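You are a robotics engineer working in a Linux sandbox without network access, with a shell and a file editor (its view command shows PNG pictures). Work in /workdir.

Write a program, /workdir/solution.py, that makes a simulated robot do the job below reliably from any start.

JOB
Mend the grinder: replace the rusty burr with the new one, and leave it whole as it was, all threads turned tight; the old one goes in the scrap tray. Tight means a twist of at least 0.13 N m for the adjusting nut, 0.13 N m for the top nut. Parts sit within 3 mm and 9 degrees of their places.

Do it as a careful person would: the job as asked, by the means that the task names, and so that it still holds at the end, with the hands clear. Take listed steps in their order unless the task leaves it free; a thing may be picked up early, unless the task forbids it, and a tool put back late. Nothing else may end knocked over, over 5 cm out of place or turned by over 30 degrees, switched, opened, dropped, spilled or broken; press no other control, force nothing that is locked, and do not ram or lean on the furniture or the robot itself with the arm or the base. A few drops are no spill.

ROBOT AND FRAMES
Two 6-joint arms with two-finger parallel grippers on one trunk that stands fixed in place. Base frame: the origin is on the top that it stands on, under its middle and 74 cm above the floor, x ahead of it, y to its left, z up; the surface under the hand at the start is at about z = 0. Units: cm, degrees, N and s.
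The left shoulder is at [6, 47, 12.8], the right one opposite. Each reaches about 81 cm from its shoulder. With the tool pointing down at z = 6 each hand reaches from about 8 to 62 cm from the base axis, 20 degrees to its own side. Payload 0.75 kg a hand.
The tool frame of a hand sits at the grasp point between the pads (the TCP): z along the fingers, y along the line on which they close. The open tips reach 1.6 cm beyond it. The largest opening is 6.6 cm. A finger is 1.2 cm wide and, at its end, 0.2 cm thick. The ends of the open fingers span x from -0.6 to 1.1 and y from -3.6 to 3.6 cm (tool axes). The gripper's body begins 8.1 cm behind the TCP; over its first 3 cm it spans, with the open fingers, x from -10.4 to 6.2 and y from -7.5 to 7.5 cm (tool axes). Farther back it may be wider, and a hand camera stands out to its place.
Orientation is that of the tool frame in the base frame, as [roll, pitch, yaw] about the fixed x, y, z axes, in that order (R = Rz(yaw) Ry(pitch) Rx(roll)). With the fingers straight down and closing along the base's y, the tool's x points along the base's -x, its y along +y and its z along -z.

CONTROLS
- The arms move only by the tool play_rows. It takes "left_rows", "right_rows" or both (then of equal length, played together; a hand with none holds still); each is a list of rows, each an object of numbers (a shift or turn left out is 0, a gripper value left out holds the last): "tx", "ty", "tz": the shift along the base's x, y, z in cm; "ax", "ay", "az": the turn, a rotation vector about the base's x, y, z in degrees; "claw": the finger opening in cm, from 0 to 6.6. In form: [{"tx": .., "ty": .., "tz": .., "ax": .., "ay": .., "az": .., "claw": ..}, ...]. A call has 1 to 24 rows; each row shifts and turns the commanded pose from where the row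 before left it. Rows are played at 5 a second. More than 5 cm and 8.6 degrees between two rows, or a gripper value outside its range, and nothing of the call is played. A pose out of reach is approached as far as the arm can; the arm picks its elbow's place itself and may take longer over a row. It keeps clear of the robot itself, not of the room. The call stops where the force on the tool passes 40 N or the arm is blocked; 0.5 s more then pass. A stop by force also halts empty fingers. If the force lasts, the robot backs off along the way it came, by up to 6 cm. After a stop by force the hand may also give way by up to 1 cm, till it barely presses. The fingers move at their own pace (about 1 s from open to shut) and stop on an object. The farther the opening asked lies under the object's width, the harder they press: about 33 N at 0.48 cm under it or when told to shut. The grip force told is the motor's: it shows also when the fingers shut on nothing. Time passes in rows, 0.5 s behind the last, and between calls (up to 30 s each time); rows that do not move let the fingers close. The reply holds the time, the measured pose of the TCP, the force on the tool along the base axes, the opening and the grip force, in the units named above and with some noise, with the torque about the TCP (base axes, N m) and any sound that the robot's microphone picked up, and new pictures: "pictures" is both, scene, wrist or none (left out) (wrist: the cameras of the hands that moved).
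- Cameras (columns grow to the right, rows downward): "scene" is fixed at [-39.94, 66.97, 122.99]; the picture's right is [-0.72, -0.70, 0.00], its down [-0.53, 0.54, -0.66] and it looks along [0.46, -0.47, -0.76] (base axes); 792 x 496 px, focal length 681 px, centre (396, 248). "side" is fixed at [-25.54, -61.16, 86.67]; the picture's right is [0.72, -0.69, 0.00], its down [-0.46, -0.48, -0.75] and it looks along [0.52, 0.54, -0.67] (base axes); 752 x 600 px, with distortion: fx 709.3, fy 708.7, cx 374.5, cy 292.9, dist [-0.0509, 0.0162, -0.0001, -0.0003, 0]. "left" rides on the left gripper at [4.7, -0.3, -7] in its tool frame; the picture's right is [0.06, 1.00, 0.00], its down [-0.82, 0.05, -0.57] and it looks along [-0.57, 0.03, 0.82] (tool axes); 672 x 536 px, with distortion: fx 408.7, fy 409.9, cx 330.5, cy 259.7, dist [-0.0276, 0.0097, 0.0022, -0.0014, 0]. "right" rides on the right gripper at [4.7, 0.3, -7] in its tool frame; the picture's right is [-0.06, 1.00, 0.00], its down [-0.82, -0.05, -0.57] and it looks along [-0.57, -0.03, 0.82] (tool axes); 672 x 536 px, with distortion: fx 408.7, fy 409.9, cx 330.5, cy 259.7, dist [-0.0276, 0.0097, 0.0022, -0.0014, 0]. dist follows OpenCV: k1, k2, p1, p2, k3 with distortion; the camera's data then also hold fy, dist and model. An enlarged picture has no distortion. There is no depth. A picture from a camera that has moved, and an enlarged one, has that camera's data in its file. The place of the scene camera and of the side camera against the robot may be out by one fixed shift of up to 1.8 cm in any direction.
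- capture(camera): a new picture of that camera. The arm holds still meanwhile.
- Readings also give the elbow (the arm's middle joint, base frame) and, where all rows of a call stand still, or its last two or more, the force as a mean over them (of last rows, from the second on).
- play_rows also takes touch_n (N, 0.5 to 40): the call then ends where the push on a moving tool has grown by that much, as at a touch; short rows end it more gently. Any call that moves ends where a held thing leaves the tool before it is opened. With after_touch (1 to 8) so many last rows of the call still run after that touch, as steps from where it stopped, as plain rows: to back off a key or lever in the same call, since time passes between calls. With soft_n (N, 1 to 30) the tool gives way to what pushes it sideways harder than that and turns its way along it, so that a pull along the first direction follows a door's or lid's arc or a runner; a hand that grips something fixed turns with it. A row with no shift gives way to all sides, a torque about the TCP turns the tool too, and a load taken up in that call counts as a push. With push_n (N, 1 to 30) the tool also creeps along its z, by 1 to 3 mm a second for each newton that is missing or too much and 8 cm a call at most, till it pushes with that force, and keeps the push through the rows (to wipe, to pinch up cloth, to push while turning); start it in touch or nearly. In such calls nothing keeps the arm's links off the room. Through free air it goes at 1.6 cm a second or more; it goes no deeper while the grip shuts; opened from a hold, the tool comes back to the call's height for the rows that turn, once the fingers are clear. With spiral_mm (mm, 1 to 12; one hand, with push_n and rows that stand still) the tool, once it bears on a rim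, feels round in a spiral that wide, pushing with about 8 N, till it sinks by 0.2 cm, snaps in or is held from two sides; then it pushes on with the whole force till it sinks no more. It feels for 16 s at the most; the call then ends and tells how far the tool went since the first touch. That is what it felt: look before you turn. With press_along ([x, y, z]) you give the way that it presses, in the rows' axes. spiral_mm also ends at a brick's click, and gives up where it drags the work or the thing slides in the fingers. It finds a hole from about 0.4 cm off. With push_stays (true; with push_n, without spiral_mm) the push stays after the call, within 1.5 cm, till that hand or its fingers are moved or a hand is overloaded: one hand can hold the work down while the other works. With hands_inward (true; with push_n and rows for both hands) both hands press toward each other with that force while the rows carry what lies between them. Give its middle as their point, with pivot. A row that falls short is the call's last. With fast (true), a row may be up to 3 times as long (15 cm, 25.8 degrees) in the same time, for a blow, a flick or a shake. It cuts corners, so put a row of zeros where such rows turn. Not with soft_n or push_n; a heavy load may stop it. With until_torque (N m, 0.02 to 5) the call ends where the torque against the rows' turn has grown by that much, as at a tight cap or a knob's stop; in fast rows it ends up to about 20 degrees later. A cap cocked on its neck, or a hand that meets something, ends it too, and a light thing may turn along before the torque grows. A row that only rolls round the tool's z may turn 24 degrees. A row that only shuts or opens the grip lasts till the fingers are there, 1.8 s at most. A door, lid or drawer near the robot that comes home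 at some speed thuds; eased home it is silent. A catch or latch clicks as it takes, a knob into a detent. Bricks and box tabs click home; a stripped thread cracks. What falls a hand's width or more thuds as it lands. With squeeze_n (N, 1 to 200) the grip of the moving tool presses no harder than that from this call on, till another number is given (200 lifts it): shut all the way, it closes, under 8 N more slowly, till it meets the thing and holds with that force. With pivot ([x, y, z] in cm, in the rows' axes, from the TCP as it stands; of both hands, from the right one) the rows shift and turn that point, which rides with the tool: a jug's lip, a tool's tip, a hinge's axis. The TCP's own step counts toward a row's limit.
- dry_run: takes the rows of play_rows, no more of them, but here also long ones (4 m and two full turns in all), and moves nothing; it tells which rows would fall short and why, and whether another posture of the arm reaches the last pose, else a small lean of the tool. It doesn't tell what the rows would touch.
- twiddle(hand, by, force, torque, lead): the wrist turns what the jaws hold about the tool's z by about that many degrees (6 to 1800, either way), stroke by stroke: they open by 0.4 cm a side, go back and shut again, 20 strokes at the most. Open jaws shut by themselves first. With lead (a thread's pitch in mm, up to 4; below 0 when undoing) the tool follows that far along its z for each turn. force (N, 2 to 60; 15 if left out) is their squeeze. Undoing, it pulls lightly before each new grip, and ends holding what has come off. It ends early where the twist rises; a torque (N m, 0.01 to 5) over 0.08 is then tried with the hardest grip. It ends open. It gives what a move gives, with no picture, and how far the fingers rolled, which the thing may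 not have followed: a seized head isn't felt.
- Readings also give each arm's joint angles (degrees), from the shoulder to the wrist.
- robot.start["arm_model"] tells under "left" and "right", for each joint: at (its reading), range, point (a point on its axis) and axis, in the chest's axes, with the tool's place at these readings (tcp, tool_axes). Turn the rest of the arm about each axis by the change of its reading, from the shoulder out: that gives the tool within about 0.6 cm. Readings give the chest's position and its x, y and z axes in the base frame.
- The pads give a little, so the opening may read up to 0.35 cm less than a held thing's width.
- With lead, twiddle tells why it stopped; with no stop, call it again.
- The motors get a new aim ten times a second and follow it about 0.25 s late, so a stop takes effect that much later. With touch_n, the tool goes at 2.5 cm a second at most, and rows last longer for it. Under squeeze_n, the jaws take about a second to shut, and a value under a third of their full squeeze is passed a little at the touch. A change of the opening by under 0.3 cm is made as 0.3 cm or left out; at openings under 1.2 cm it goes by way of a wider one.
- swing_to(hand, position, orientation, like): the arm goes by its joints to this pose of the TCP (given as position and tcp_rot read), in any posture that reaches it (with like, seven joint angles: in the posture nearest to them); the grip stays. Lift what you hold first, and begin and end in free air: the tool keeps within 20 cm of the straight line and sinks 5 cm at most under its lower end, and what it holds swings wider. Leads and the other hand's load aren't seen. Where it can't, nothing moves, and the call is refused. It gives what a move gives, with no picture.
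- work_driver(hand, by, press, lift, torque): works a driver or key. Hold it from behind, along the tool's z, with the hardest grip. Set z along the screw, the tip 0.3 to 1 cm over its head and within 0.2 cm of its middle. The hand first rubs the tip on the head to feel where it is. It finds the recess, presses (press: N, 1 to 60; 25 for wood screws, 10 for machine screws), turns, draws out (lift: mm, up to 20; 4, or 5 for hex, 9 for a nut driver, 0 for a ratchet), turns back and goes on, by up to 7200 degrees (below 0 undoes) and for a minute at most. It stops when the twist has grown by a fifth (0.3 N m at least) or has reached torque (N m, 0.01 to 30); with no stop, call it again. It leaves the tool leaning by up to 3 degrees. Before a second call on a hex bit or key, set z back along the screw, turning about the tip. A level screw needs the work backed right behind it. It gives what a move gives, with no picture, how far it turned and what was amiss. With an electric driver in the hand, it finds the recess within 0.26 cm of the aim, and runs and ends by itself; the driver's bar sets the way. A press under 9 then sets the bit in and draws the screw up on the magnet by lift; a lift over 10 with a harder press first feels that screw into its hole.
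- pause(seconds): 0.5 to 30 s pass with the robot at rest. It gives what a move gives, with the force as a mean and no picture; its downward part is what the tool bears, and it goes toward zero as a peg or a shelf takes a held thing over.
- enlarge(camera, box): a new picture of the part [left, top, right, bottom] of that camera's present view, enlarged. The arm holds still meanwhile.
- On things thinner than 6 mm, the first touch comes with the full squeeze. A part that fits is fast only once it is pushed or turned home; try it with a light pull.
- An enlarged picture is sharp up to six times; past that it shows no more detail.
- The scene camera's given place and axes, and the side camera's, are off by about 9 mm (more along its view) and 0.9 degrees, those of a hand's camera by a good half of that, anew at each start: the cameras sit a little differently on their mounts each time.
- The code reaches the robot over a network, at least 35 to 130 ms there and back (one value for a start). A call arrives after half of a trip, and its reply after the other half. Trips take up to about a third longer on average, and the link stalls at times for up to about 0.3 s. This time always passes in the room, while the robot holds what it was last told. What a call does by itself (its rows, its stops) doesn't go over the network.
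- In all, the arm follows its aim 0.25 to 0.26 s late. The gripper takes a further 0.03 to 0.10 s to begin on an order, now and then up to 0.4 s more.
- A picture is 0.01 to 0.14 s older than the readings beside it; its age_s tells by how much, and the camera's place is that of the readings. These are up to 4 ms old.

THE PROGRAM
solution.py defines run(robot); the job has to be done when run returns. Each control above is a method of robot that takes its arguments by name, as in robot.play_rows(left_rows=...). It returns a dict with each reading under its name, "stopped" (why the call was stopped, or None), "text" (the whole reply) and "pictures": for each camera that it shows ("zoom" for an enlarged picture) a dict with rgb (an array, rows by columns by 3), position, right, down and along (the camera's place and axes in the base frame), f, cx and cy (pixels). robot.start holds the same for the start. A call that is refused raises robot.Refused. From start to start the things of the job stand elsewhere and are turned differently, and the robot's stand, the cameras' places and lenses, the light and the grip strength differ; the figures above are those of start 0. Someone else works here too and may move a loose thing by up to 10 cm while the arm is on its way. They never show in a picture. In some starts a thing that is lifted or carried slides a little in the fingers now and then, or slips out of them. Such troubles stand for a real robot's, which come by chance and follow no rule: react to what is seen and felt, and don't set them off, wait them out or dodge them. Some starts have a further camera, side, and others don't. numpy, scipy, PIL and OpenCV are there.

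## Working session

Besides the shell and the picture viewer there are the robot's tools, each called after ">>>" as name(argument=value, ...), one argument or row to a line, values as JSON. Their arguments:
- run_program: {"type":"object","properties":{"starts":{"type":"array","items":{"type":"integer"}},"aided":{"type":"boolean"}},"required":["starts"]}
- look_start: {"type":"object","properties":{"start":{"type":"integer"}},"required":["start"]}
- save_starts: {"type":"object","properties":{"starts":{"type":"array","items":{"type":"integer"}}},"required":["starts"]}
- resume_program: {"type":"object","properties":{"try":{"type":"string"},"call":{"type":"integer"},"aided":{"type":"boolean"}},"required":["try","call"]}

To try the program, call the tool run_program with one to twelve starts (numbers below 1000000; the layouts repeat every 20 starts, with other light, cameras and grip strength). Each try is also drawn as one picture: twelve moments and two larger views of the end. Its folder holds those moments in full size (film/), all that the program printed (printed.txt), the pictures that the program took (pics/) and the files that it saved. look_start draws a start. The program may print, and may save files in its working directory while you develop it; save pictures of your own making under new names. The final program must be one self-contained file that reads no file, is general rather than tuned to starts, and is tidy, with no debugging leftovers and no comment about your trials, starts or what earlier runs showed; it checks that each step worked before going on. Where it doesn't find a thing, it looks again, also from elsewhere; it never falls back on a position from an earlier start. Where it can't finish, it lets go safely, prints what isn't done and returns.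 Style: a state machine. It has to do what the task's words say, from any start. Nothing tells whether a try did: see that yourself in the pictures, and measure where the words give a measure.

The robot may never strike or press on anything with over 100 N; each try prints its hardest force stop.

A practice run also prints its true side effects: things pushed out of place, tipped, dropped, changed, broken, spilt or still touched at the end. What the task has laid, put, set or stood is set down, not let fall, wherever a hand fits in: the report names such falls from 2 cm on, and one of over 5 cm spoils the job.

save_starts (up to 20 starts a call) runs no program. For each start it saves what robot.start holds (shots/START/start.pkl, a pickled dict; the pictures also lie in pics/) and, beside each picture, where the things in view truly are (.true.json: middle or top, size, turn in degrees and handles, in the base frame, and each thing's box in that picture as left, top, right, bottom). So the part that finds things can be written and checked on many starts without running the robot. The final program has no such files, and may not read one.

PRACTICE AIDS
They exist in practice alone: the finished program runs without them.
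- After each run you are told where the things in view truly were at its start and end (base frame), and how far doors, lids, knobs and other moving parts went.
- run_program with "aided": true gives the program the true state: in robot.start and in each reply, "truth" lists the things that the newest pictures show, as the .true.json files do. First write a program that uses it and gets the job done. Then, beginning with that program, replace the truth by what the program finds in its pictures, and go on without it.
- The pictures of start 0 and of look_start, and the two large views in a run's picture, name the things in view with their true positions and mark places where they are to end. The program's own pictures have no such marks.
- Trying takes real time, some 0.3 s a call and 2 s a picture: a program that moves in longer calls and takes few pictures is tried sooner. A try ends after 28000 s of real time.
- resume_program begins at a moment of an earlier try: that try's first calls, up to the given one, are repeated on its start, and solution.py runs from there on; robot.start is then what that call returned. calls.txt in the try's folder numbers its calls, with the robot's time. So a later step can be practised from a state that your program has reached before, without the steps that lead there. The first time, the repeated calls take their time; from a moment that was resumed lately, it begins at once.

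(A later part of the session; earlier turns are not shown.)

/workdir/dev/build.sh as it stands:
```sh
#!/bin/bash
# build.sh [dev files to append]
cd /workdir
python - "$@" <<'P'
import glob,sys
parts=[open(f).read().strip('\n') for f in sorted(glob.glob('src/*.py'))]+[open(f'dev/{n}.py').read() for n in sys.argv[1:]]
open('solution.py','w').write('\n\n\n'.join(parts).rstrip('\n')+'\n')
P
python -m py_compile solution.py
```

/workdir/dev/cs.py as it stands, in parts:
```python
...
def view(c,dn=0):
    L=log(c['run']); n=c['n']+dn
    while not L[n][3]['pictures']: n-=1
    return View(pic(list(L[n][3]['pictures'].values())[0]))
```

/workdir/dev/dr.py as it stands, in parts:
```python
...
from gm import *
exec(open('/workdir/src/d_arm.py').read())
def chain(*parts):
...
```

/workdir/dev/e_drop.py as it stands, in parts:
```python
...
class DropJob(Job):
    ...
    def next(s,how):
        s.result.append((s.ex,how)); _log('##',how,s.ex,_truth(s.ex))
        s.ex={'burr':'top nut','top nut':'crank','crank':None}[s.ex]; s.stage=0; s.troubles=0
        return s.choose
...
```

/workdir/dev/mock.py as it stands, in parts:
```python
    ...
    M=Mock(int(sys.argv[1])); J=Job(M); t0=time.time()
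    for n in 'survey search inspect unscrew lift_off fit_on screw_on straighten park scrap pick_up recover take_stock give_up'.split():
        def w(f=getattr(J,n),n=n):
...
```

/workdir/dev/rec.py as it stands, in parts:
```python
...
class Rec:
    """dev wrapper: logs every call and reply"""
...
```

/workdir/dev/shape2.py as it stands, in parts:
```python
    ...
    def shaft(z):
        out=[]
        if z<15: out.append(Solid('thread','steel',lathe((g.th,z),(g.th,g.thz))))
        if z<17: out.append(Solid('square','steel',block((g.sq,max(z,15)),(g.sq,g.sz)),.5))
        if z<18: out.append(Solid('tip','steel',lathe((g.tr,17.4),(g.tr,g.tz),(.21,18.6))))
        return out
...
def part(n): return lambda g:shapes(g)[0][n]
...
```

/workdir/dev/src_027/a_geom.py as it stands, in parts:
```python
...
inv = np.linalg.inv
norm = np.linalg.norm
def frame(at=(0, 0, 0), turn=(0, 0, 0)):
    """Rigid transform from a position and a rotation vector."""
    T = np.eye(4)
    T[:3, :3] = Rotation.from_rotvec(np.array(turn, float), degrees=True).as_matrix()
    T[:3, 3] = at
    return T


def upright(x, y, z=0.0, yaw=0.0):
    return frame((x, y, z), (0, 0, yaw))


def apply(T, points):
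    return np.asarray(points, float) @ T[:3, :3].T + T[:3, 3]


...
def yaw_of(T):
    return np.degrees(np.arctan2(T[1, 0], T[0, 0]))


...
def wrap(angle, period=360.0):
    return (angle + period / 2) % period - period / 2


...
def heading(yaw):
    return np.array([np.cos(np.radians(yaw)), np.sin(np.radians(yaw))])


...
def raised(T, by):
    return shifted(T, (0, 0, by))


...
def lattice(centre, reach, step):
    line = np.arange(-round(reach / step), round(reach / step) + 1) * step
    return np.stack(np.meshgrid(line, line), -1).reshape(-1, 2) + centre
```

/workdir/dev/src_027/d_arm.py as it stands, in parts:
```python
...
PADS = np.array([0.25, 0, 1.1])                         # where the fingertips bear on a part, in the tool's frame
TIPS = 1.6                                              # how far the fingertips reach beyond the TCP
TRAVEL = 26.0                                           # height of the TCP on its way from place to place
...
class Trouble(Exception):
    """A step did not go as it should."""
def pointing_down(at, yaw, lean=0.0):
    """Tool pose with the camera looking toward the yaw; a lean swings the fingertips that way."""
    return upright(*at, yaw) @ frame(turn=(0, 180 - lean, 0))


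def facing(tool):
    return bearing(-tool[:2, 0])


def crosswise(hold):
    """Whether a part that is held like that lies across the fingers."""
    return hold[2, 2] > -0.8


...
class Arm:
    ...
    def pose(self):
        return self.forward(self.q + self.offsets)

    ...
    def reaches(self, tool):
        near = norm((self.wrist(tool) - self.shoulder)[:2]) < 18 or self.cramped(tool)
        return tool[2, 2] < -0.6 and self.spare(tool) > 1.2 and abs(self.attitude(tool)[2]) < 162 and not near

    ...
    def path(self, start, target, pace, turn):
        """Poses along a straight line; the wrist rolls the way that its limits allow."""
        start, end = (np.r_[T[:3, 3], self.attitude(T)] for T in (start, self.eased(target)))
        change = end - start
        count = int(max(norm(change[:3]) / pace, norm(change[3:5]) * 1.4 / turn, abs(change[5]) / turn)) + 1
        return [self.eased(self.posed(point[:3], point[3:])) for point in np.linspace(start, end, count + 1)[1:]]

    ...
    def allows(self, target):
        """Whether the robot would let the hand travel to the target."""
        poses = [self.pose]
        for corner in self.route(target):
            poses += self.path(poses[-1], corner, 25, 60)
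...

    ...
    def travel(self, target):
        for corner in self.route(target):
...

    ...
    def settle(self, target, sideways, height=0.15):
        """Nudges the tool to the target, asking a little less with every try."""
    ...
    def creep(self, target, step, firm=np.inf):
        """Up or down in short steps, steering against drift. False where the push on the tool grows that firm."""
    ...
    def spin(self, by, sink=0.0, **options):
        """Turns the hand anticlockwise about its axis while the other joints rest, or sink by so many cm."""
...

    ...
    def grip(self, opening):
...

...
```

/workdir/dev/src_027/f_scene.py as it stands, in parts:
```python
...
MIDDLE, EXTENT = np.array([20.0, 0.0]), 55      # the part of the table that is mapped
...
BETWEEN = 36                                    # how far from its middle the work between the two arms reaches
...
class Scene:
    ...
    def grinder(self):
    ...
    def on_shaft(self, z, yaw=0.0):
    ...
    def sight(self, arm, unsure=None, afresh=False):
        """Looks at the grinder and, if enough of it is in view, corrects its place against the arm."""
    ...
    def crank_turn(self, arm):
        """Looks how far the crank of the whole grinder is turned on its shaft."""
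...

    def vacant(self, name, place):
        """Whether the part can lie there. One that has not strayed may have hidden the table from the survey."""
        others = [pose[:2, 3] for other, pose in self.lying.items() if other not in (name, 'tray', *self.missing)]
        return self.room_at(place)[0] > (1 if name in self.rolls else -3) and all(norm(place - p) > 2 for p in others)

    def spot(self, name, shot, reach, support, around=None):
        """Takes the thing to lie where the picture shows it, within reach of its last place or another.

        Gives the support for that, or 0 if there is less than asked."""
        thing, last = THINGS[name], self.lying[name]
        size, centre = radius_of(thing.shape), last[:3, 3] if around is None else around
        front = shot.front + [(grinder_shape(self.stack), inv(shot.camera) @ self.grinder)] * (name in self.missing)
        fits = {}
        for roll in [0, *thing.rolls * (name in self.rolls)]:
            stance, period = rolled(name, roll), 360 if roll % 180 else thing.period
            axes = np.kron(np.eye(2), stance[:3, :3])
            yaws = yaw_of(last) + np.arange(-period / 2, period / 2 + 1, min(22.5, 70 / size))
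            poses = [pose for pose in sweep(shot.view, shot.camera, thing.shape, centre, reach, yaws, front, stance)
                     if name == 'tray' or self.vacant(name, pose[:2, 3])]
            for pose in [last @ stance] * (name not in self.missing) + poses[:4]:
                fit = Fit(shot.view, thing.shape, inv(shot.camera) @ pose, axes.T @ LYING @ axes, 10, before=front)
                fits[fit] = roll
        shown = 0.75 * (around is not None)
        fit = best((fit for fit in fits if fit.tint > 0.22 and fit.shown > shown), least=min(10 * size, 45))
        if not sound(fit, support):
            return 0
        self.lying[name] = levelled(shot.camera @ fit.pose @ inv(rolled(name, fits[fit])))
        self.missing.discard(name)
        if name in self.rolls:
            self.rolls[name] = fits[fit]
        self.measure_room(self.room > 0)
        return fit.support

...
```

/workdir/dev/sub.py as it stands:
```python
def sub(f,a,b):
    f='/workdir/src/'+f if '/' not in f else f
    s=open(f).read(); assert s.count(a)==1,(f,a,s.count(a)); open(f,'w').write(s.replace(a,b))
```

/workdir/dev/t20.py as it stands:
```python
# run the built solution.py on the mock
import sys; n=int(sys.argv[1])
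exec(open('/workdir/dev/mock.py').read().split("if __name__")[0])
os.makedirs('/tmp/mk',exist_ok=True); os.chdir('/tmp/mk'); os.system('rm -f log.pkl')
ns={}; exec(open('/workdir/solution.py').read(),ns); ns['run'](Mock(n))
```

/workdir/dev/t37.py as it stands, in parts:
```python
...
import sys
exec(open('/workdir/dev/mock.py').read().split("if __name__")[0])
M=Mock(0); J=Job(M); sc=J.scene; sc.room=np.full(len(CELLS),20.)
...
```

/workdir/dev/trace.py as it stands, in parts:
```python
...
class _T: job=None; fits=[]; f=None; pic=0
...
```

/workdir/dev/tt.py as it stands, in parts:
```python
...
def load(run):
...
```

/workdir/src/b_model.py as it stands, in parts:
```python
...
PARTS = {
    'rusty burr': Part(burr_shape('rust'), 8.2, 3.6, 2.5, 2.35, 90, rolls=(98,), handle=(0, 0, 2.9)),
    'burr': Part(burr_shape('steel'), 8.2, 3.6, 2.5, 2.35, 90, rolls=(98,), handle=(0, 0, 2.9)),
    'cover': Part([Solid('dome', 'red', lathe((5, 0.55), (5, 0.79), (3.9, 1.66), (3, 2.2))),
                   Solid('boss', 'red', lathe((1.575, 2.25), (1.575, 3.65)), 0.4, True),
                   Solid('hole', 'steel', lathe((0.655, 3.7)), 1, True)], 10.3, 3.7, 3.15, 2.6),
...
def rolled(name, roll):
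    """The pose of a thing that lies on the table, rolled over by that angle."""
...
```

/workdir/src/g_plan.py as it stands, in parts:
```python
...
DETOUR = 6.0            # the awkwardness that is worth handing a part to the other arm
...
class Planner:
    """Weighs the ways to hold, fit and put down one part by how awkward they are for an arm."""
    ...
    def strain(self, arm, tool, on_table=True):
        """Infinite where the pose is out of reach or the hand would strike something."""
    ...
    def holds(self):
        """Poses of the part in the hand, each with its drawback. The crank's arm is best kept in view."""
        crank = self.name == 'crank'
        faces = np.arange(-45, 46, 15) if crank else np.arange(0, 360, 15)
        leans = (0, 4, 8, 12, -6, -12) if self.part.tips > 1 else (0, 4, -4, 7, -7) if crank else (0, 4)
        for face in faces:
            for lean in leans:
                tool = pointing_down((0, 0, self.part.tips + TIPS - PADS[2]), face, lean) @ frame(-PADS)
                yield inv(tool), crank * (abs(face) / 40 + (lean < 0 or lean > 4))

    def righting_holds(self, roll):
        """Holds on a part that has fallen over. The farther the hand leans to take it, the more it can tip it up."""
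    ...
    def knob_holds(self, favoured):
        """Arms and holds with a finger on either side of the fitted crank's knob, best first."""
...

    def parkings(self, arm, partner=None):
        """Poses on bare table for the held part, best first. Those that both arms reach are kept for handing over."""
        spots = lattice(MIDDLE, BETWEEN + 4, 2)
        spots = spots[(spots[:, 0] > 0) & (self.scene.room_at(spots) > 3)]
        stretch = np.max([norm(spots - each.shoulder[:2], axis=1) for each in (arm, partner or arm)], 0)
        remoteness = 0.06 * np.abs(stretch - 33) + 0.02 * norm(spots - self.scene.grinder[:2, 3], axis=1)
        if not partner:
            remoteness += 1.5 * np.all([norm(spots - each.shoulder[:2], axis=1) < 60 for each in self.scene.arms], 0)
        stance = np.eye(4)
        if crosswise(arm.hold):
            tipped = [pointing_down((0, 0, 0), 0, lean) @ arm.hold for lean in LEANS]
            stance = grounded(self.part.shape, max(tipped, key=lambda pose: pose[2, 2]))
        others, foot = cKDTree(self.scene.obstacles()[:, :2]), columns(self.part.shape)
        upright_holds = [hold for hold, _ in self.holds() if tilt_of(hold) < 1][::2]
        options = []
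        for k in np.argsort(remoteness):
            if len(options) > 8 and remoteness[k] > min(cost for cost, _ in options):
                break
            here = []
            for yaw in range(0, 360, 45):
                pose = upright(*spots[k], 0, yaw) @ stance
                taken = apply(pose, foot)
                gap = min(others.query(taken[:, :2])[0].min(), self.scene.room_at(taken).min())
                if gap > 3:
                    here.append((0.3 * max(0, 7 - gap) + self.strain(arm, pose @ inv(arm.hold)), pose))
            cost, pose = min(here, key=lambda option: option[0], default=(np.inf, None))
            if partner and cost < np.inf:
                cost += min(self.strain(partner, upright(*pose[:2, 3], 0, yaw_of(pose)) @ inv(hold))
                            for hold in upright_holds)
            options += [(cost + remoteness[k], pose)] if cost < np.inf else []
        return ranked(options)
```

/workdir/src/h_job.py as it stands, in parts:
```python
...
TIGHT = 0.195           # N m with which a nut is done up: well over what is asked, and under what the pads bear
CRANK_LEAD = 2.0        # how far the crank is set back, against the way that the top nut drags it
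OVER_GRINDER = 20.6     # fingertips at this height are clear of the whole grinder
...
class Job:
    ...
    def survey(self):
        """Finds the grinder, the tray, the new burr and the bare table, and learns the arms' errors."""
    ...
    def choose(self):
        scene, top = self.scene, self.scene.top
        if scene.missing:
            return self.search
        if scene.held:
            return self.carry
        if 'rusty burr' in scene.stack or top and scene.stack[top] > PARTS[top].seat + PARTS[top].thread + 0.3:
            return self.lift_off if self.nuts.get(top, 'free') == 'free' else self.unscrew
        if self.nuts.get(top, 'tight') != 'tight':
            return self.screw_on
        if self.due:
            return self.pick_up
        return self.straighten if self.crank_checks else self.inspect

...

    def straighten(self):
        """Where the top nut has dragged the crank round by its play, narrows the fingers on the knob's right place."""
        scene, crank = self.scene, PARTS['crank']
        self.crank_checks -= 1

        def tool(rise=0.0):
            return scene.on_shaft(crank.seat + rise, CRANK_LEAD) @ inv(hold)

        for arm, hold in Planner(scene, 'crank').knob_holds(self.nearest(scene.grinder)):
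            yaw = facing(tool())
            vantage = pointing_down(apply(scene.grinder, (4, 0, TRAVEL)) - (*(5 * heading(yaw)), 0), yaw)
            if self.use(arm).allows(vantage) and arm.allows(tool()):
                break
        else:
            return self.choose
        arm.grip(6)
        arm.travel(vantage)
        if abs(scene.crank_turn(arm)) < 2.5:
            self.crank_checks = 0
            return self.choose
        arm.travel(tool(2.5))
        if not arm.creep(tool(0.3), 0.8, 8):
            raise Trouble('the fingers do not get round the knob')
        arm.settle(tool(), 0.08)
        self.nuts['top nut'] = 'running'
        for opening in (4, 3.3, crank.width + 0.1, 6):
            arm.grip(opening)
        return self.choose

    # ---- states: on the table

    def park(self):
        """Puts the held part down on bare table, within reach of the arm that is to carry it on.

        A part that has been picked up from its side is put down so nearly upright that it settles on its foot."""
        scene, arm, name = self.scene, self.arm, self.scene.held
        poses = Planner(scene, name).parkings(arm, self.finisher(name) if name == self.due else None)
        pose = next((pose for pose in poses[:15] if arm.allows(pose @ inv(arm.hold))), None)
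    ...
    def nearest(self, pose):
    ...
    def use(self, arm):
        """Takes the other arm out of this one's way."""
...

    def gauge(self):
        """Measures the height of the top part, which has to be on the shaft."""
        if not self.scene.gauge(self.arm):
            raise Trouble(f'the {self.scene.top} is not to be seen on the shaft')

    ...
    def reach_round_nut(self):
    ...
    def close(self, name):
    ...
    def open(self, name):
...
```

```bash
cd /workdir && cat > /tmp/p2.py <<'E'
import sys; sys.path.insert(0,'/workdir/dev')
from sub import sub
sub('g_plan.py','''        """Poses of the part in the hand, each with its drawback. The crank's arm is best kept in view."""
        crank = self.name == 'crank'
        faces = np.arange(-45, 46, 15) if crank else np.arange(0, 360, 15)
        leans = (0, 4, 8, 12, -6, -12) if self.part.tips > 1 else (0, 4, -4, 7, -7) if crank else (0, 4)
        for face in faces:
            for lean in leans:
                tool = pointing_down((0, 0, self.part.tips + TIPS - PADS[2]), face, lean) @ frame(-PADS)
                yield inv(tool), crank * (abs(face) / 40 + (lean < 0 or lean > 4))
''','''        """Poses of the part in the hand, each with its drawback.

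        The crank's arm is best kept in view, and a flat part leaves little room for fingers that lean."""
        crank, flat = self.name == 'crank', self.part.tips < 1
        for face in range(-45, 46, 15) if crank else range(0, 360, 15):
            for lean in (0, 4, 8, 12, -6, -12):
                tool = pointing_down((0, 0, self.part.tips + TIPS - PADS[2]), face, lean) @ frame(-PADS)
                yield inv(tool), crank * abs(face) / 40 + flat * DETOUR * (abs(lean) > 4)
''')
# 3. righting
sub('g_plan.py','''    def parkings(self, arm, partner=None):
        """Poses on bare table for the held part, best first. Those that both arms reach are kept for handing over."""
        spots = lattice(MIDDLE, BETWEEN + 4, 2)
''','''    def relapse(self, pose):
        """The drawback of the best next hold, if the part leans so far in that pose that it may fall back."""
        tilt = np.degrees(np.arctan2(pose[2, 1], pose[2, 2]))
        if abs(tilt) < 22:
            return 0
        roll = min(self.part.rolls, key=lambda roll: abs(wrap(roll - tilt)))
        fallen = upright(*pose[:2, 3], 0, yaw_of(pose)) @ rolled(self.name, roll)
        return next((drawback for hold, drawback in sorted(self.righting_holds(roll), key=lambda option: option[1])
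                     for arm in self.scene.arms if self.strain(arm, fallen @ inv(hold)) < np.inf), 100)

    def parkings(self, arm, partner=None):
        """Poses on bare table for the held part, best first. Those that both arms reach are kept for handing over."""
        spots = lattice(MIDDLE, BETWEEN + 4, 4 if crosswise(arm.hold) else 2)
''')
sub('g_plan.py','''                if gap > 3:
                    here.append((0.3 * max(0, 7 - gap) + self.strain(arm, pose @ inv(arm.hold)), pose))
''','''                cost = self.strain(arm, pose @ inv(arm.hold)) if gap > 3 else np.inf
                here += [(cost + 0.3 * max(0, 7 - gap) + self.relapse(pose), pose)] if cost < np.inf else []
''')
E
python /tmp/p2.py; python dev/t37.py; grep -n "==\|--\|spot" runs/027_start300/log.txt | sed -n '/crank/,$p' | awk '$1>1000' | cut -c1-175 | head -90
```

```text
(34.5, -3.6) right [' 1.2/t0', ' 1.2/t0', ' 1.2/t0', ' 1.3/t0', ' 1.1/t0', ' 0.9/t0', ' 0.7/t0'] ['4', '4', '4', '0', '0', '0', '0'] nut spare 2.0
(33, 0) left [' 2.2/t6', ' 1.9/t8', ' 1.9/t8', ' 1.8/t8', ' 1.7/t8', ' 1.7/t8', ' 1.7/t8'] ['8', '8', '8', '8', '8', '8', '8'] nut spare -0.0
(35, 0.1) left [' 3.1/t12', ' 2.6/t12', ' 2.6/t12', ' 1.9/t8', ' 1.9/t8', ' 1.8/t8', ' 1.9/t8'] ['12', '12', '12', '8', '8', '8', '8'] nut spare -0.8
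(35, -0.1) right [' 3.1/t12', ' 2.6/t6', ' 3.1/t12', ' 3.2/t12', ' 3.1/t12', ' 3.1/t12', ' 2.6/t12'] ['12', '12', '12', '8', '8', '12', '8'] nut spare -0.8
(37, 0.1) left [' 3.3/t12', '  ---  ', ' 2.6/t12', ' 2.5/t12', ' 2.5/t12', ' 2.4/t12', ' 2.5/t12'] ['X', 'X', 'X', '12', '12', '12', '12'] nut spare -1.8
(37, -0.1) right [' 3.3/t12', ' 3.3/t12', ' 3.3/t12', ' 3.3/t12', ' 3.3/t12', ' 3.3/t12', ' 3.3/t12'] ['X', 'X', 'X', '12', '12', '12', '12'] nut spare -1.8
(39, -0.1) right ['  ---  ', '  ---  ', ' 3.6/t12', '  ---  ', '  ---  ', '  ---  ', '  ---  '] ['X', 'X', 'X', 'X', 'X', 'X', 'X'] nut spare -2.8
(39, 0.1) left ['  ---  ', '  ---  ', '  ---  ', '  ---  ', '  ---  ', '  ---  ', '  ---  '] ['X', 'X', 'X', '12', '12', 'X', 'X'] nut spare -2.8
(12, 20) left [' 0.3/t0', ' 0.2/t0', ' 0.1/t0', ' 0.0/t0', ' 0.0/t0', ' 0.0/t0', ' 0.1/t0'] ['0', '0', '0', '0', '0', '0', '0'] nut spare 21.9
(12, -14) right [' 0.6/t0', ' 0.8/t0', ' 1.0/t0', ' 0.9/t0', ' 1.0/t0', ' 0.7/t0', ' 0.5/t0'] ['0', '0', '0', '0', '0', '0', '0'] nut spare 17.5
88: 159  231 == lift_off crank
103: 190  254 -- lift_off left  grinder [ 16.85   7.71 267.9 ] T[[15.9, 7.7] z0.0 y-92.0 t0] 
104: 190  254 == park crank
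110: 209  271   spot crank r2 0.9505494505494505 roll None [10.03 23.89 -0.06] y0 t0.0 d[ 0.03 -0.05  0.01 -0.09] T[[13.6, 23.9] z0.0 y1.0 t0] 0.95/182
111: 209  271 -- park left  grinder [ 16.85   7.71 267.9 ] T[[15.9, 7.7] z0.0 y-92.0 t0] 
112: 209  271 == lift_off collar
127: 242  297 -- lift_off left  grinder [ 16.83   7.71 267.88] T[[15.9, 7.7] z0.0 y-92.0 t0] 
128: 242  297 == park collar
134: 261  313   spot collar r2 0.9947643979057592 roll None [ 2.03 26.05 -0.04] y-90 t0.0 d[-0.02  0.01  0.01 -0.  ] T[[1.3, 26.0] z0.0 y-92.0 t0] 0.99/106
135: 261  313 -- park left  grinder [ 16.83   7.71 267.88] T[[15.9, 7.7] z0.0 y-92.0 t0] 
136: 261  313 == unscrew adjusting nut
179: 367  451 -- unscrew left  grinder [ 16.7    7.56 269.  ] T[[15.8, 7.6] z0.0 y-91.0 t0] 
180: 367  451 == lift_off adjusting nut
192: 393  469 -- lift_off left  grinder [ 16.69   7.59 268.99] T[[15.8, 7.6] z0.0 y-91.0 t0] 
193: 393  469 == park adjusting nut
199: 414  487   spot adjusting nut r2 0.8357664233576643 roll None [27.96 -3.96  0.08] y-93 t0.0 d[-0.08 -0.   -0.03 -2.39] T[[27.5, -3.8] z0.0 y-122.0 t0] 0.84/152
200: 414  487 -- park left  grinder [ 16.69   7.59 268.99] T[[15.8, 7.6] z0.0 y-91.0 t0] 
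201: 414  487 == lift_off cover
220: 467  526 -- lift_off left  grinder [ 16.66   7.6  268.99] T[[15.8, 7.6] z0.0 y-91.0 t0] 
221: 467  526 == park cover
227: 487  546   spot cover r2 0.957983193277311 roll None [38.14 -2.2   0.07] y135 t0.0 d[-0.05  0.    0.02 -0.14] T[[37.6, -1.9] z0.0 y135.0 t0] 0.96/239
228: 487  546 -- park left  grinder [ 16.66   7.6  268.99] T[[15.8, 7.6] z0.0 y-91.0 t0] 
229: 487  546 == lift_off rusty burr
248: 547  594 -- lift_off left  grinder [ 16.63   7.58 269.06] T[[15.8, 7.6] z0.0 y-91.0 t0] 
249: 547  594 == park rusty burr
255: 566  612   spot rusty burr r2 0.9815837937384899 roll None [  6.13 -10.06   0.17] y-44 t0.0 d[ 0.02  0.03 -0.05  0.24] T[[5.7, -10.0] z0.0 y-44.0 t0] 0.98/138
256: 566  612 -- park left  grinder [ 16.63   7.58 269.06] T[[15.8, 7.6] z0.0 y-91.0 t0] 
257: 566  612 == pick_up rusty burr
259: 573  628   spot rusty burr r2 1.0 roll None [  6.27 -10.42  -0.15] y-44 t0.0 d[ 0.35 -0.17 -0.32 -0.45] T[[5.7, -10.0] z0.0 y-44.0 t0] 1.00/127
262: 578  633   spot rusty burr r2 0.9692070823710547 roll None [  6.28 -10.44  -0.16] y-45 t0.0 d[ 0.02 -0.01 -0.01 -0.13] T[[5.7, -10.0] z0.0 y-44.0 t0] 0.97/164
266: 584  638 -- pick_up right  grinder [ 16.63   7.58 269.06] T[[15.8, 7.6] z0.0 y-91.0 t0] 
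267: 584  638 == scrap rusty burr
269: 588  643   spot tray r2 1.0 roll None [ 15.34 -13.57  -0.24] y-4 t0.0 d[-0.5  -1.31 -0.48 -0.33] T[[14.9, -13.3] z0 y-94.0 tNone] 1.00/87
274: 606  658   spot rusty burr r2 0.979014598540146 roll None [ 15.4  -13.48   0.26] y30 t0.0 d[-0.02  0.04 -0.01 -0.07] T[[14.9, -13.0] z0.4 y31.0 t0] 0.98/139
275: 606  658 -- scrap right  grinder [ 16.63   7.58 269.06] T[[15.8, 7.6] z0.0 y-91.0 t0] 
276: 606  658 == pick_up burr
278: 613  674   spot burr r2 0.9647058823529412 roll None [12.36 -3.3   0.17] y29 t0.0 d[-0.36 -0.14  0.18  4.3 ] T[[11.8, -3.3] z0.0 y29.0 t0] 0.96/130
281: 620  680   spot burr r2 0.9424040066777964 roll None [12.35 -3.35  0.14] y29 t0.0 d[-0.03 -0.03 -0.03  0.22] T[[11.8, -3.3] z0.0 y29.0 t0] 0.94/153
285: 630  688 -- pick_up left  grinder [ 16.63   7.58 269.06] T[[15.8, 7.6] z0.0 y-91.0 t0] 
286: 630  688 == fit_on burr
296: 686  731 -- fit_on left  grinder [ 16.57   7.61 268.78] T[[15.8, 7.6] z0.0 y-91.0 t0] 
297: 686  731 == pick_up cover
299: 692  741   spot cover r2 0.9548133595284873 roll None [38.09 -2.14  0.11] y135 t0.0 d[ 0.08 -0.01  0.04  0.38] T[[37.6, -1.9] z0.0 y135.0 t0] 0.95/245
302: 699  746   spot cover r2 0.9735599622285175 roll None [38.05 -2.14  0.14] y135 t0.0 d[ 0.03  0.03  0.03 -0.46] T[[37.6, -1.9] z0.0 y135.0 t0] 0.97/264
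306: 708  753 -- pick_up left  grinder [ 16.57   7.61 268.78] T[[15.8, 7.6] z0.0 y-91.0 t0] 
307: 708  753 == fit_on cover
318: 757  792 -- fit_on left  grinder [ 16.62   7.51 268.77] T[[15.8, 7.6] z0.0 y-91.0 t0] 
319: 757  792 == pick_up adjusting nut
321: 763  799   spot adjusting nut r2 0.9035087719298246 roll None [27.94 -3.99  0.04] y-92 t0.0 d[ 0.02 -0.02 -0.03  0.72] T[[27.5, -3.8] z0.0 y-122.0 t0] 0.90/124
324: 769  803   spot adjusting nut r2 0.8220064724919094 roll None [27.94 -4.01  0.08] y-94 t0.0 d[ 0.02 -0.    0.03 -1.64] T[[27.5, -3.8] z0.0 y-122.0 t0] 0.82/172
328: 780  812 -- pick_up left  grinder [ 16.62   7.51 268.77] T[[15.8, 7.6] z0.0 y-91.0 t0] 
329: 780  812 == fit_on adjusting nut
339: 818  841 -- fit_on left  grinder [ 16.64   7.57 268.99] T[[15.8, 7.6] z0.0 y-91.0 t0] 
340: 818  841 == screw_on adjusting nut
376: 985 1008 -- screw_on left  grinder [ 17.49   7.79 269.84] T[[16.6, 7.7] z0.0 y-90.0 t0] 
377: 985 1008 == pick_up collar
379: 991 1016   spot collar r2 0.9871794871794872 roll None [ 2.   26.06  0.04] y-92 t0.0 d[-0.01 -0.02  0.08 -1.85] T[[1.3, 26.0] z0.0 y-92.0 t0] 0.99/85
382: 999 1023   spot collar r2 0.9814814814814815 roll None [ 1.97 26.04  0.02] y-92 t0.0 d[ 0.02 -0.03 -0.01 -0.17] T[[1.3, 26.0] z0.0 y-92.0 t0] 0.98/121
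386:1006 1030 -- pick_up left  grinder [ 17.49   7.79 269.84] T[[16.6, 7.7] z0.0 y-90.0 t0] 
387:1006 1030 == fit_on collar
397:1042 1057 -- fit_on left  grinder [ 17.48   7.66 270.21] T[[16.6, 7.7] z0.0 y-90.0 t0] 
398:1042 1057 == pick_up crank
400:1048 1065   spot crank r2 0.8944099378881988 roll None [10.   23.7   0.02] y0 t0.0 d[-0.03 -0.19  0.08 -0.  ] T[[13.6, 23.9] z0.0 y1.0 t0] 0.89/161
403:1057 1072   spot crank r2 0.8990384615384616 roll None [ 9.99 23.69  0.02] y-0 t0.0 d[-0.01 -0.01 -0.01 -0.06] T[[13.6, 23.9] z0.0 y1.0 t0] 0.90/208
407:1065 1079 -- pick_up left  grinder [ 17.48   7.66 270.21] T[[16.6, 7.7] z0.0 y-90.0 t0] 
408:1065 1079 == fit_on crank
409:1066 1081 -- fit_on left Trouble('the left arm did not get through (stopped in row 6 (left hand): the held thing left the tool; the commanded pose is now the measured one)
410:1066 1081 == recover crank
412:1073 1087 -- recover left  grinder [ 17.48   7.66 270.21] T[[16.6, 7.7] z0.0 y-90.0 t0] 
413:1073 1087 == take_stock collar
418:1078 1093 -- take_stock left  grinder [ 17.53   7.67 270.13] T[[16.6, 7.7] z0.0 y-90.0 t0] 
419:1078 1093 == search collar
421:1083 1096   spot crank r11 0.8787878787878788 roll -86 [ 4.11 24.01 -0.13] y-21 t0.0 d[ -5.93   0.01  -0.13 -20.43] T[[7.6, 23.7] z-0.2 y-21.0 t86] 0.88/132
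422:1083 1096 -- search left  grinder [ 17.53   7.67 270.13] T[[16.6, 7.7] z0.0 y-90.0 t0] 
423:1083 1096 == pick_up crank
425:1089 1115   spot crank r2 0.7142857142857143 roll -86 [ 3.8  24.1  -0.16] y-21 t0.0 d[-0.33 -0.02 -0.02 -0.38] T[[7.6, 23.7] z-0.2 y-21.0 t86] 0.71/175
428:1095 1120   spot crank r2 0.6484018264840182 roll -86 [ 3.76 24.11 -0.  ] y-22 t0.0 d[-0.04 -0.01  0.15 -0.07] T[[7.6, 23.7] z-0.2 y-21.0 t86] 0.65/219
432:1097 1123 -- pick_up left  grinder [ 17.53   7.67 270.13] T[[16.6, 7.7] z0.0 y-90.0 t0] 
433:1097 1123 == park crank
439:1115 1142 -- park left  grinder [ 17.53   7.67 270.13] T[[16.6, 7.7] z0.0 y-90.0 t0] 
440:1115 1142 == search collar
442:1120 1147   spot crank r11 0.8671328671328671 roll -86 [21.04 30.49 -0.15] y-92 t0.0 d[ 0.02  2.07 -0.15 -2.41] T[[21.3, 26.4] z-0.2 y-92.0 t87] 0.87/143
443:1120 1147 -- search left  grinder [ 17.53   7.67 270.13] T[[16.6, 7.7] z0.0 y-90.0 t0] 
444:1120 1147 == pick_up crank
446:1126 1164   spot crank r2 0.8548387096774194 roll -86 [20.81 30.57 -0.01] y-92 t0.0 d[-0.07 -0.23  0.13  0.22] T[[21.3, 26.4] z-0.2 y-92.0 t87] 0.85/124
449:1132 1169   spot crank r2 0.808 roll -86 [20.72 30.54 -0.12] y-92 t0.0 d[ 0.02 -0.09 -0.11  0.09] T[[21.3, 26.4] z-0.2 y-92.0 t87] 0.81/125
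453:1138 1176 -- pick_up left  grinder [ 17.53   7.67 270.13] T[[16.6, 7.7] z0.0 y-90.0 t0] 
454:1138 1176 == park crank
460:1155 1196 -- park left  grinder [ 17.53   7.67 270.13] T[[16.6, 7.7] z0.0 y-90.0 t0] 
461:1155 1196 == search collar
```

```bash
cd /workdir && grep -h "crank_turn" runs/027_*/log.txt | sed -E 's/nut T.*grinder/grinder/' | cut -c1-130; python - <<'E'
import sys; sys.path.insert(0,'dev')
from tt import load
L=load('027_start301')
for t in L[0][3]['truth']:
    if t['name'] in('grinder crank','grinder','top nut'): print(t)
E
```

```text
1299 1398   crank_turn -5.9 T[[32.5, 7.5] z16.0 y-49.0 t0] grinder T[[29.5, 10.5] z0.0 y-43.0 t0] 0.76/147
1358 1455   crank_turn -4.9 T[[32.5, 7.6] z16.0 y-48.0 t0] grinder T[[29.5, 10.5] z0.0 y-43.0 t0] 0.79/147
1414 1509   crank_turn -5.9 T[[32.5, 7.5] z16.0 y-49.0 t0] grinder T[[29.5, 10.5] z0.0 y-43.0 t0] 0.77/149
1299 1344   crank_turn -6.1 T[[26.1, 7.3] z16.0 y-111.0 t0] grinder T[[27.4, 11.3] z0.0 y-105.0 t0] 0.76/140
1362 1399   crank_turn -4.7 T[[26.2, 7.2] z16.0 y-109.0 t0] grinder T[[27.4, 11.3] z0.0 y-105.0 t0] 0.67/112
1420 1453   crank_turn -3.3 T[[26.3, 7.2] z16.0 y-108.0 t0] grinder T[[27.4, 11.3] z0.0 y-105.0 t0] 0.66/109
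1319 1297   crank_turn -5.1 T[[17.4, 9.2] z16.0 y-157.0 t0] grinder T[[21.2, 11.2] z0.0 y-152.0 t0] 0.66/151
1383 1360   crank_turn -4.3 T[[17.5, 9.2] z16.0 y-156.0 t0] grinder T[[21.2, 11.2] z0.0 y-152.0 t0] 0.71/150
1444 1419   crank_turn -2.2 T[[17.5, 9.0] z16.0 y-154.0 t0] grinder T[[21.2, 11.2] z0.0 y-152.0 t0] 0.75/148
1294 1301   crank_turn -5.4 T[[20.4, 7.2] z16.0 y-108.0 t0] grinder T[[21.5, 11.2] z0.0 y-102.0 t0] 0.78/141
1364 1367   crank_turn -5.6 T[[20.4, 7.2] z16.0 y-108.0 t0] grinder T[[21.5, 11.2] z0.0 y-102.0 t0] 0.80/138
1437 1436   crank_turn -5.5 T[[20.4, 7.2] z16.0 y-108.0 t0] grinder T[[21.5, 11.2] z0.0 y-102.0 t0] 0.77/137
1399 1388   crank_turn -7.0 T[[13.4, -2.0] z16.0 y-138.0 t0] grinder T[[16.4, 1.0] z0.0 y-132.0 t0] 0.77/103
1465 1449   crank_turn -7.3 T[[13.4, -1.9] z16.0 y-139.0 t0] grinder T[[16.4, 1.0] z0.0 y-132.0 t0] 0.76/109
1547 1524   crank_turn -7.7 T[[13.4, -1.9] z16.0 y-139.0 t0] grinder T[[16.4, 1.0] z0.0 y-132.0 t0] 0.77/105
1328 1290   crank_turn -5.4 T[[15.9, 13.6] z16.0 y-140.0 t0] grinder T[[18.9, 16.5] z0.0 y-134.0 t0] 0.75/135
1382 1342   crank_turn -4.3 T[[15.9, 13.5] z16.0 y-139.0 t0] grinder T[[18.9, 16.5] z0.0 y-134.0 t0] 0.72/137
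1434 1393   crank_turn -4.6 T[[15.9, 13.5] z16.0 y-139.0 t0] grinder T[[18.9, 16.5] z0.0 y-134.0 t0] 0.71/136
1435 1502   crank_turn -6.9 T[[29.2, 1.0] z16.0 y-114.0 t0] grinder T[[30.6, 4.9] z0.0 y-107.0 t0] 0.69/121
1495 1567   crank_turn -5.8 T[[29.3, 0.9] z16.0 y-113.0 t0] grinder T[[30.6, 4.9] z0.0 y-107.0 t0] 0.70/117
1597 1672   crank_turn -5.6 T[[29.3, 0.9] z16.0 y-113.0 t0] grinder T[[30.6, 4.9] z0.0 y-107.0 t0] 0.69/121
1324 1286   crank_turn -6.4 T[[14.3, -15.9] z16.0 y-88.0 t0] grinder T[[13.8, -11.7] z0.0 y-82.0 t0] 0.68/112
1393 1348   crank_turn -5.6 T[[14.3, -15.9] z16.0 y-87.0 t0] grinder T[[13.8, -11.7] z0.0 y-82.0 t0] 0.65/112
1454 1402   crank_turn -4.2 T[[14.4, -15.9] z16.0 y-86.0 t0] grinder T[[13.8, -11.7] z0.0 y-82.0 t0] 0.67/115
1270 1217   crank_turn -5.7 T[[24.9, 10.9] z16.0 y-69.0 t0] grinder T[[23.2, 14.7] z0.0 y-64.0 t0] 0.77/151
1335 1277   crank_turn -5.9 T[[24.9, 10.9] z16.0 y-70.0 t0] grinder T[[23.2, 14.7] z0.0 y-64.0 t0] 0.80/149
1402 1340   crank_turn -5.5 T[[24.9, 10.9] z16.0 y-69.0 t0] grinder T[[23.2, 14.7] z0.0 y-64.0 t0] 0.79/150
1341 1298   crank_turn -5.5 T[[29.2, 1.4] z16.0 y-111.0 t0] grinder T[[30.4, 5.4] z0.0 y-105.0 t0] 0.72/138
1404 1357   crank_turn -5.5 T[[29.2, 1.4] z16.0 y-110.0 t0] grinder T[[30.4, 5.4] z0.0 y-105.0 t0] 0.62/136
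1482 1428   crank_turn -6.5 T[[29.2, 1.4] z16.0 y-111.0 t0] grinder T[[30.4, 5.4] z0.0 y-105.0 t0] 0.63/106
{'name': 'grinder', 'centre': [29.5, 10.5, 9.3], 'size': [13.6, 14.2, 18.6], 'yaw': -43.0, 'tilt': 0, 'foot_top_z': [0.0, 18.6]}
{'name': 'grinder crank', 'centre': [32.8, 7.8, 17.9], 'size': [11.1, 2.6, 3.9], 'yaw': -43.0, 'tilt': 0, 'foot_top_z': [16.0, 19.9]}
{'name': 'top nut', 'centre': [29.7, 10.7, 18.4], 'size': [2.5, 2.5, 2.0], 'yaw': -43.0, 'tilt': 0, 'foot_top_z': [17.4, 19.4]}
```

```bash
cd /workdir && cat > /tmp/p3.py <<'E'
import sys; sys.path.insert(0,'/workdir/dev')
from sub import sub
s=open('/workdir/src/h_job.py').read()
a=s.index('    def straighten(self):'); b=s.index('    # ---- states: on the table')
sub('h_job.py',s[a:b],'''    def check_crank(self):
        """Looks whether the top nut has dragged the crank round by its play on the shaft."""
        self.crank_checks -= 1
        self.face_knob()
        if abs(self.scene.crank_turn(self.arm)) > ASKEW:
            return self.slacken
        self.crank_checks = 0
        return self.choose

    def slacken(self):
        """Backs the top nut off till the crank can be moved."""
        arm = self.reach_round_nut()
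        self.nuts['top nut'] = 'running'
        self.close('top nut')
        arm.spin(60)
        self.open('top nut')
        return self.straighten

    def straighten(self):
        """Narrows the fingers round the knob's right place, less what the top nut will drag it again."""
        scene, crank, hold = self.scene, PARTS['crank'], self.face_knob()
        arm = self.arm
        scene.sight(arm)
        tool = scene.on_shaft(crank.seat, ASKEW) @ inv(hold)
        arm.travel(raised(tool, 2.5))
        if not arm.creep(raised(tool, 0.3), 0.8, 8):
            raise Trouble('the fingers do not get round the knob')
        arm.settle(tool, 0.08)
        for opening in (4, 3.3, crank.width + 0.1, 6):
            arm.grip(opening)
        return self.choose

''')
sub('h_job.py','''    def gauge(self):
        """Measures the height''','''    def face_knob(self):
        """Takes a hand over the fitted crank, and gives a hold with a finger on either side of its knob."""
        scene = self.scene
        for arm, hold in Planner(scene, 'crank').knob_holds(self.nearest(scene.grinder)):
            tool = scene.on_shaft(PARTS['crank'].seat) @ inv(hold)
            yaw = facing(tool)
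            vantage = pointing_down(apply(scene.grinder, (4, 0, TRAVEL)) - (*(5 * heading(yaw)), 0), yaw)
            if self.use(arm).allows(vantage) and arm.allows(tool):
                arm.grip(6)
                arm.travel(vantage)
                return hold
        raise Trouble('no hand can get at the knob')

    def gauge(self):
        """Measures the height''')
sub('h_job.py',"return self.straighten if self.crank_checks else self.inspect","return self.check_crank if self.crank_checks else self.inspect")
sub('h_job.py',"CRANK_LEAD = 2.0        # how far the crank is set back, against the way that the top nut drags it","ASKEW = 2.5             # how far the crank may stand turned on its shaft")
sub('g_plan.py','''        remoteness = 0.06 * np.abs(stretch - 33) + 0.02 * norm(spots - self.scene.grinder[:2, 3], axis=1)
''','''        remoteness = 0.06 * np.abs(stretch - 33) + 0.3 * np.maximum(27 - stretch, 0)
        remoteness += 0.02 * norm(spots - self.scene.grinder[:2, 3], axis=1)
''')
sub('d_arm.py',"[:2]) < 18 or","[:2]) < 15 or")
sub('f_scene.py','''    def vacant(self, name, place):
        """Whether the part can lie there. One that has not strayed may have hidden the table from the survey."""
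''','''    def vacant(self, name, pose):
        """Whether the part can lie there. One that has not strayed may have hidden the table from the survey."""
        place = apply(pose, np.mean([solid.points.mean(0) for solid in PARTS[name].shape], 0))[:2]
''')
sub('f_scene.py',"others = [pose[:2, 3] for other, pose in self.lying.items()","others = [T[:2, 3] for other, T in self.lying.items()")
sub('f_scene.py',"self.vacant(name, pose[:2, 3])]","self.vacant(name, pose)]")
sub('/workdir/dev/trace.py',"screw_on straighten","screw_on check_crank slacken straighten")
sub('/workdir/dev/mock.py',"screw_on straighten","screw_on check_crank slacken straighten")
E
python /tmp/p3.py
cat > dev/e_crank.py <<'E'
# ---- dev experiment: only the top nut and the crank's straightening
class CrankJob(Job):
    stage=0
    def choose(s):
        if s.stage==0: s.stage=1; return s.unscrew
        if s.nuts['top nut']!='tight':
            if s.stage==3: s.face_knob(); s.scene.crank_turn(s.arm)
            s.stage=2; return s.screw_on
        if s.crank_checks: return s.check_crank
        s.face_knob(); print('end',s.scene.crank_turn(s.arm)); return s.finish
    def straighten(s):
        s.face_knob(); s.scene.crank_turn(s.arm); s.stage=3
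        return super().straighten()
def run(robot):
    _T.f=open('log.txt','w'); _T.job=CrankJob(Rec(robot)); _T.job.run()
E
(DROPS="{'crank':-86}" python dev/mock.py 0 > v/mock/0.txt 2>&1 &  python dev/mock.py 8 > v/mock/8.txt 2>&1; wait); cut -c1-110 v/mock/0.txt; tail -12 v/mock/8.txt; bash dev/ms.sh 8
```

```text
survey    left  top nut       t=  55 cpu=32.7 [16.2  7.6 17.4] roll 76 tilt 0
unscrew   left  top nut       t= 156 cpu= 1.6 [16.2  7.6 18. ] roll 0 tilt 0
lift_off  left  top nut       t= 164 cpu= 0.5 [16.2   7.61 19.59] roll -3 tilt 0
park      left  top nut       t= 178 cpu= 0.8 [ 2.08 17.79  0.  ] roll -23 tilt 1
lift_off  left  crank         t= 197 cpu= 0.8 [16.2   7.61 19.58] roll -17 tilt 0
   dropped crank [27.18 28.51]
park      left  crank         t= 202 cpu= 0.3 [26.87 29.14  1.3 ] roll -24 tilt 0
Trouble: the left arm did not get through (left the tool).
recover   left  crank         t= 203 cpu= 0.0 [26.87 29.14  1.3 ] roll -24 tilt 0
take_stock left  collar        t= 214 cpu= 1.1 [16.2  7.6 15.1] roll -1 tilt 0
search    left  collar        t= 222 cpu=18.6 [16.2  7.6 15.1] roll 76 tilt 0
lift_off  left  collar        t= 243 cpu= 0.8 [16.2   7.62 19.57] roll -3 tilt 0
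park      left  collar        t= 258 cpu= 1.5 [10.13 21.78  0.  ] roll -40 tilt 0
unscrew   left  adjusting nut t= 376 cpu= 1.9 [16.2  7.6 15.1] roll 0 tilt 0
lift_off  left  adjusting nut t= 388 cpu= 0.6 [16.19  7.62 19.6 ] roll -2 tilt 0
park      left  adjusting nut t= 403 cpu= 1.4 [ 2.03 25.73  0.  ] roll -20 tilt 0
lift_off  left  cover         t= 435 cpu= 0.9 [16.19  7.64 19.64] roll -2 tilt 0
park      left  cover         t= 449 cpu= 1.2 [28.2  -5.98  0.  ] roll -9 tilt 0
lift_off  left  rusty burr    t= 486 cpu= 1.1 [16.19  7.64 19.57] roll -2 tilt 0
park      left  rusty burr    t= 501 cpu= 2.7 [28.23  3.9   0.  ] roll 32 tilt 0
pick_up   right rusty burr    t= 526 cpu= 3.8 [28.22  3.89  3.  ] roll 143 tilt 0
scrap     right rusty burr    t= 546 cpu= 1.8 [ 15.01 -13.24   0.4 ] roll -1 tilt 0
pick_up   left  burr          t= 566 cpu= 3.1 [11.8  -3.29  3.01] roll 21 tilt 0
fit_on    left  burr          t= 600 cpu= 0.7 [16.2  7.6  8.2] roll -17 tilt 0
pick_up   left  cover         t= 613 cpu= 1.8 [28.19 -5.96  2.96] roll -9 tilt 0
fit_on    left  cover         t= 644 cpu= 0.6 [16.2  7.6 10.3] roll -3 tilt 0
pick_up   left  adjusting nut t= 659 cpu= 1.9 [ 2.03 25.74  3.03] roll 7 tilt 0
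fit_on    left  adjusting nut t= 680 cpu= 0.6 [16.2  7.6 15.1] roll -2 tilt 0
screw_on  left  adjusting nut t= 837 cpu= 1.8 [16.2  7.6 14. ] roll 121 tilt 1
pick_up   left  collar        t= 855 cpu= 2.7 [10.14 21.79  3.03] roll -40 tilt 0
fit_on    left  collar        t= 873 cpu= 0.5 [16.2  7.6 15.1] roll -3 tilt 0
   !! leaflet 0 [20.49 22.78  2.61] t=886
pick_up   left  crank         t= 887 cpu= 2.5 [26.87 29.15  4.32] roll -6 tilt 0
   !! leaflet 1 [20.47 22.8   8.58] t=889
   tipped crank 44 tool tilt 42
park      left  crank         t= 904 cpu= 1.2 [10.69 32.23  0.  ] roll 134 tilt 42
search    left  collar        t= 908 cpu= 7.4 [16.2  7.6 15.1] roll 88 tilt 1
pick_up   left  crank         t= 923 cpu= 4.3 [10.69 32.25  3.04] roll -17 tilt 0
fit_on    left  crank         t= 940 cpu= 0.6 [16.2  7.6 16. ] roll -17 tilt 0
pick_up   left  top nut       t= 954 cpu= 2.1 [ 2.08 17.8   3.03] roll 7 tilt 0
fit_on    left  top nut       t= 966 cpu= 0.4 [16.2  7.6 18. ] roll -3 tilt 0
screw_on  left  top nut       t=1105 cpu= 1.6 [16.2  7.6 17.4] roll -98 tilt 0
check_crank left  top nut       t=1111 cpu= 0.4 [16.2  7.6 17.4] roll -18 tilt 0
slacken   left  top nut       t=1124 cpu= 0.2 [16.2   7.6  17.41] roll 59 tilt 0
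   knob [ 8.44  0.37 18.78]
straighten left  top nut       t=1142 cpu= 0.2 [16.2   7.6  17.41] roll -12 tilt 0
screw_on  left  top nut       t=1174 cpu= 0.5 [16.2  7.6 17.4] roll 102 tilt 0
check_crank left  top nut       t=1181 cpu= 0.4 [16.2  7.6 17.4] roll -18 tilt 0
inspect   right top nut       t=1190 cpu= 0.5 [16.2  7.6 17.4] roll -0 tilt 0
The grinder is whole with its new burr, both nuts are tight, and the rusty burr is in the tray.
END calls 1222 pics 184 sim 1194 real 126 troubles 2 {'adjusting nut': -17, 'top nut': -16}
slacken   right top nut       t=1109 cpu= 0.2 [34.5  -3.6  17.41] roll 64 tilt 0
   knob [ 8.55  0.38 18.81]
straighten right top nut       t=1124 cpu= 0.2 [34.5  -3.6  17.41] roll 41 tilt 0
screw_on  right top nut       t=1157 cpu= 0.6 [34.5 -3.6 17.4] roll 99 tilt 0
check_crank right top nut       t=1162 cpu= 0.4 [34.5 -3.6 17.4] roll 39 tilt 0
slacken   right top nut       t=1176 cpu= 0.3 [34.5  -3.6  17.41] roll 64 tilt 0
   knob [ 8.55  0.37 18.8 ]
straighten right top nut       t=1191 cpu= 0.2 [34.5  -3.6  17.41] roll 41 tilt 0
screw_on  right top nut       t=1226 cpu= 0.5 [34.5 -3.6 17.4] roll 99 tilt 0
inspect   right top nut       t=1231 cpu= 0.5 [34.5 -3.6 17.4] roll 4 tilt 0
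The grinder is whole with its new burr, both nuts are tight, and the rusty burr is in the tray.
END calls 1301 pics 182 sim 1233 real 66 troubles 0 {'adjusting nut': -17, 'top nut': -18}
8: par:top(14,-13)0 par:cra(34,-32)0 par:col(4,-14)0 par:adj(20,-24)0 par:cov(52,-16)4 scr:rus(34,-19)4 pir:bur(24,-15)4 
```

```bash
cd /workdir && bash dev/build.sh rec trace e_crank && timeout 500 python dev/t20.py 3 && grep -h "crank_turn\|==" /tmp/mk/log.txt | cut -c1-80; df -h . | tail -1
```

```text
   knob [ 8.48  0.38 18.78]
   knob [ 8.48  0.37 18.77]
   knob [ 8.48  0.37 18.76]
end 2.3475037740556886
The grinder is whole with its new burr, both nuts are tight, and the rusty burr is in the tray.
   0    0 == survey top nut
  39   50 == unscrew top nut
 102  151 == screw_on top nut
 245  291 == check_crank top nut
 251  296   crank_turn -5.4  nut  grinder  0.74/140
 251  296 == slacken top nut
 272  316   crank_turn -5.4  nut  grinder  0.75/138
 272  316 == straighten top nut
 293  335   crank_turn 2.5  nut  grinder  0.74/136
 293  335 == screw_on top nut
 336  366 == check_crank top nut
 342  374   crank_turn 2.5  nut  grinder  0.73/139
 342  374 == slacken top nut
 363  395   crank_turn 2.4  nut  grinder  0.73/137
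 363  395 == straighten top nut
 384  413   crank_turn 2.5  nut  grinder  0.74/136
 384  413 == screw_on top nut
 428  446 == check_crank top nut
 434  453   crank_turn 2.5  nut  grinder  0.74/139
 434  453 == slacken top nut
 455  474   crank_turn 2.3  nut  grinder  0.73/138
 455  474 == straighten top nut
 476  492   crank_turn 2.4  nut  grinder  0.74/137
 476  492 == screw_on top nut
 529  534   crank_turn 2.3  nut  grinder  0.73/138
/dev/vda        252G  4.2G   77G   6% /
```

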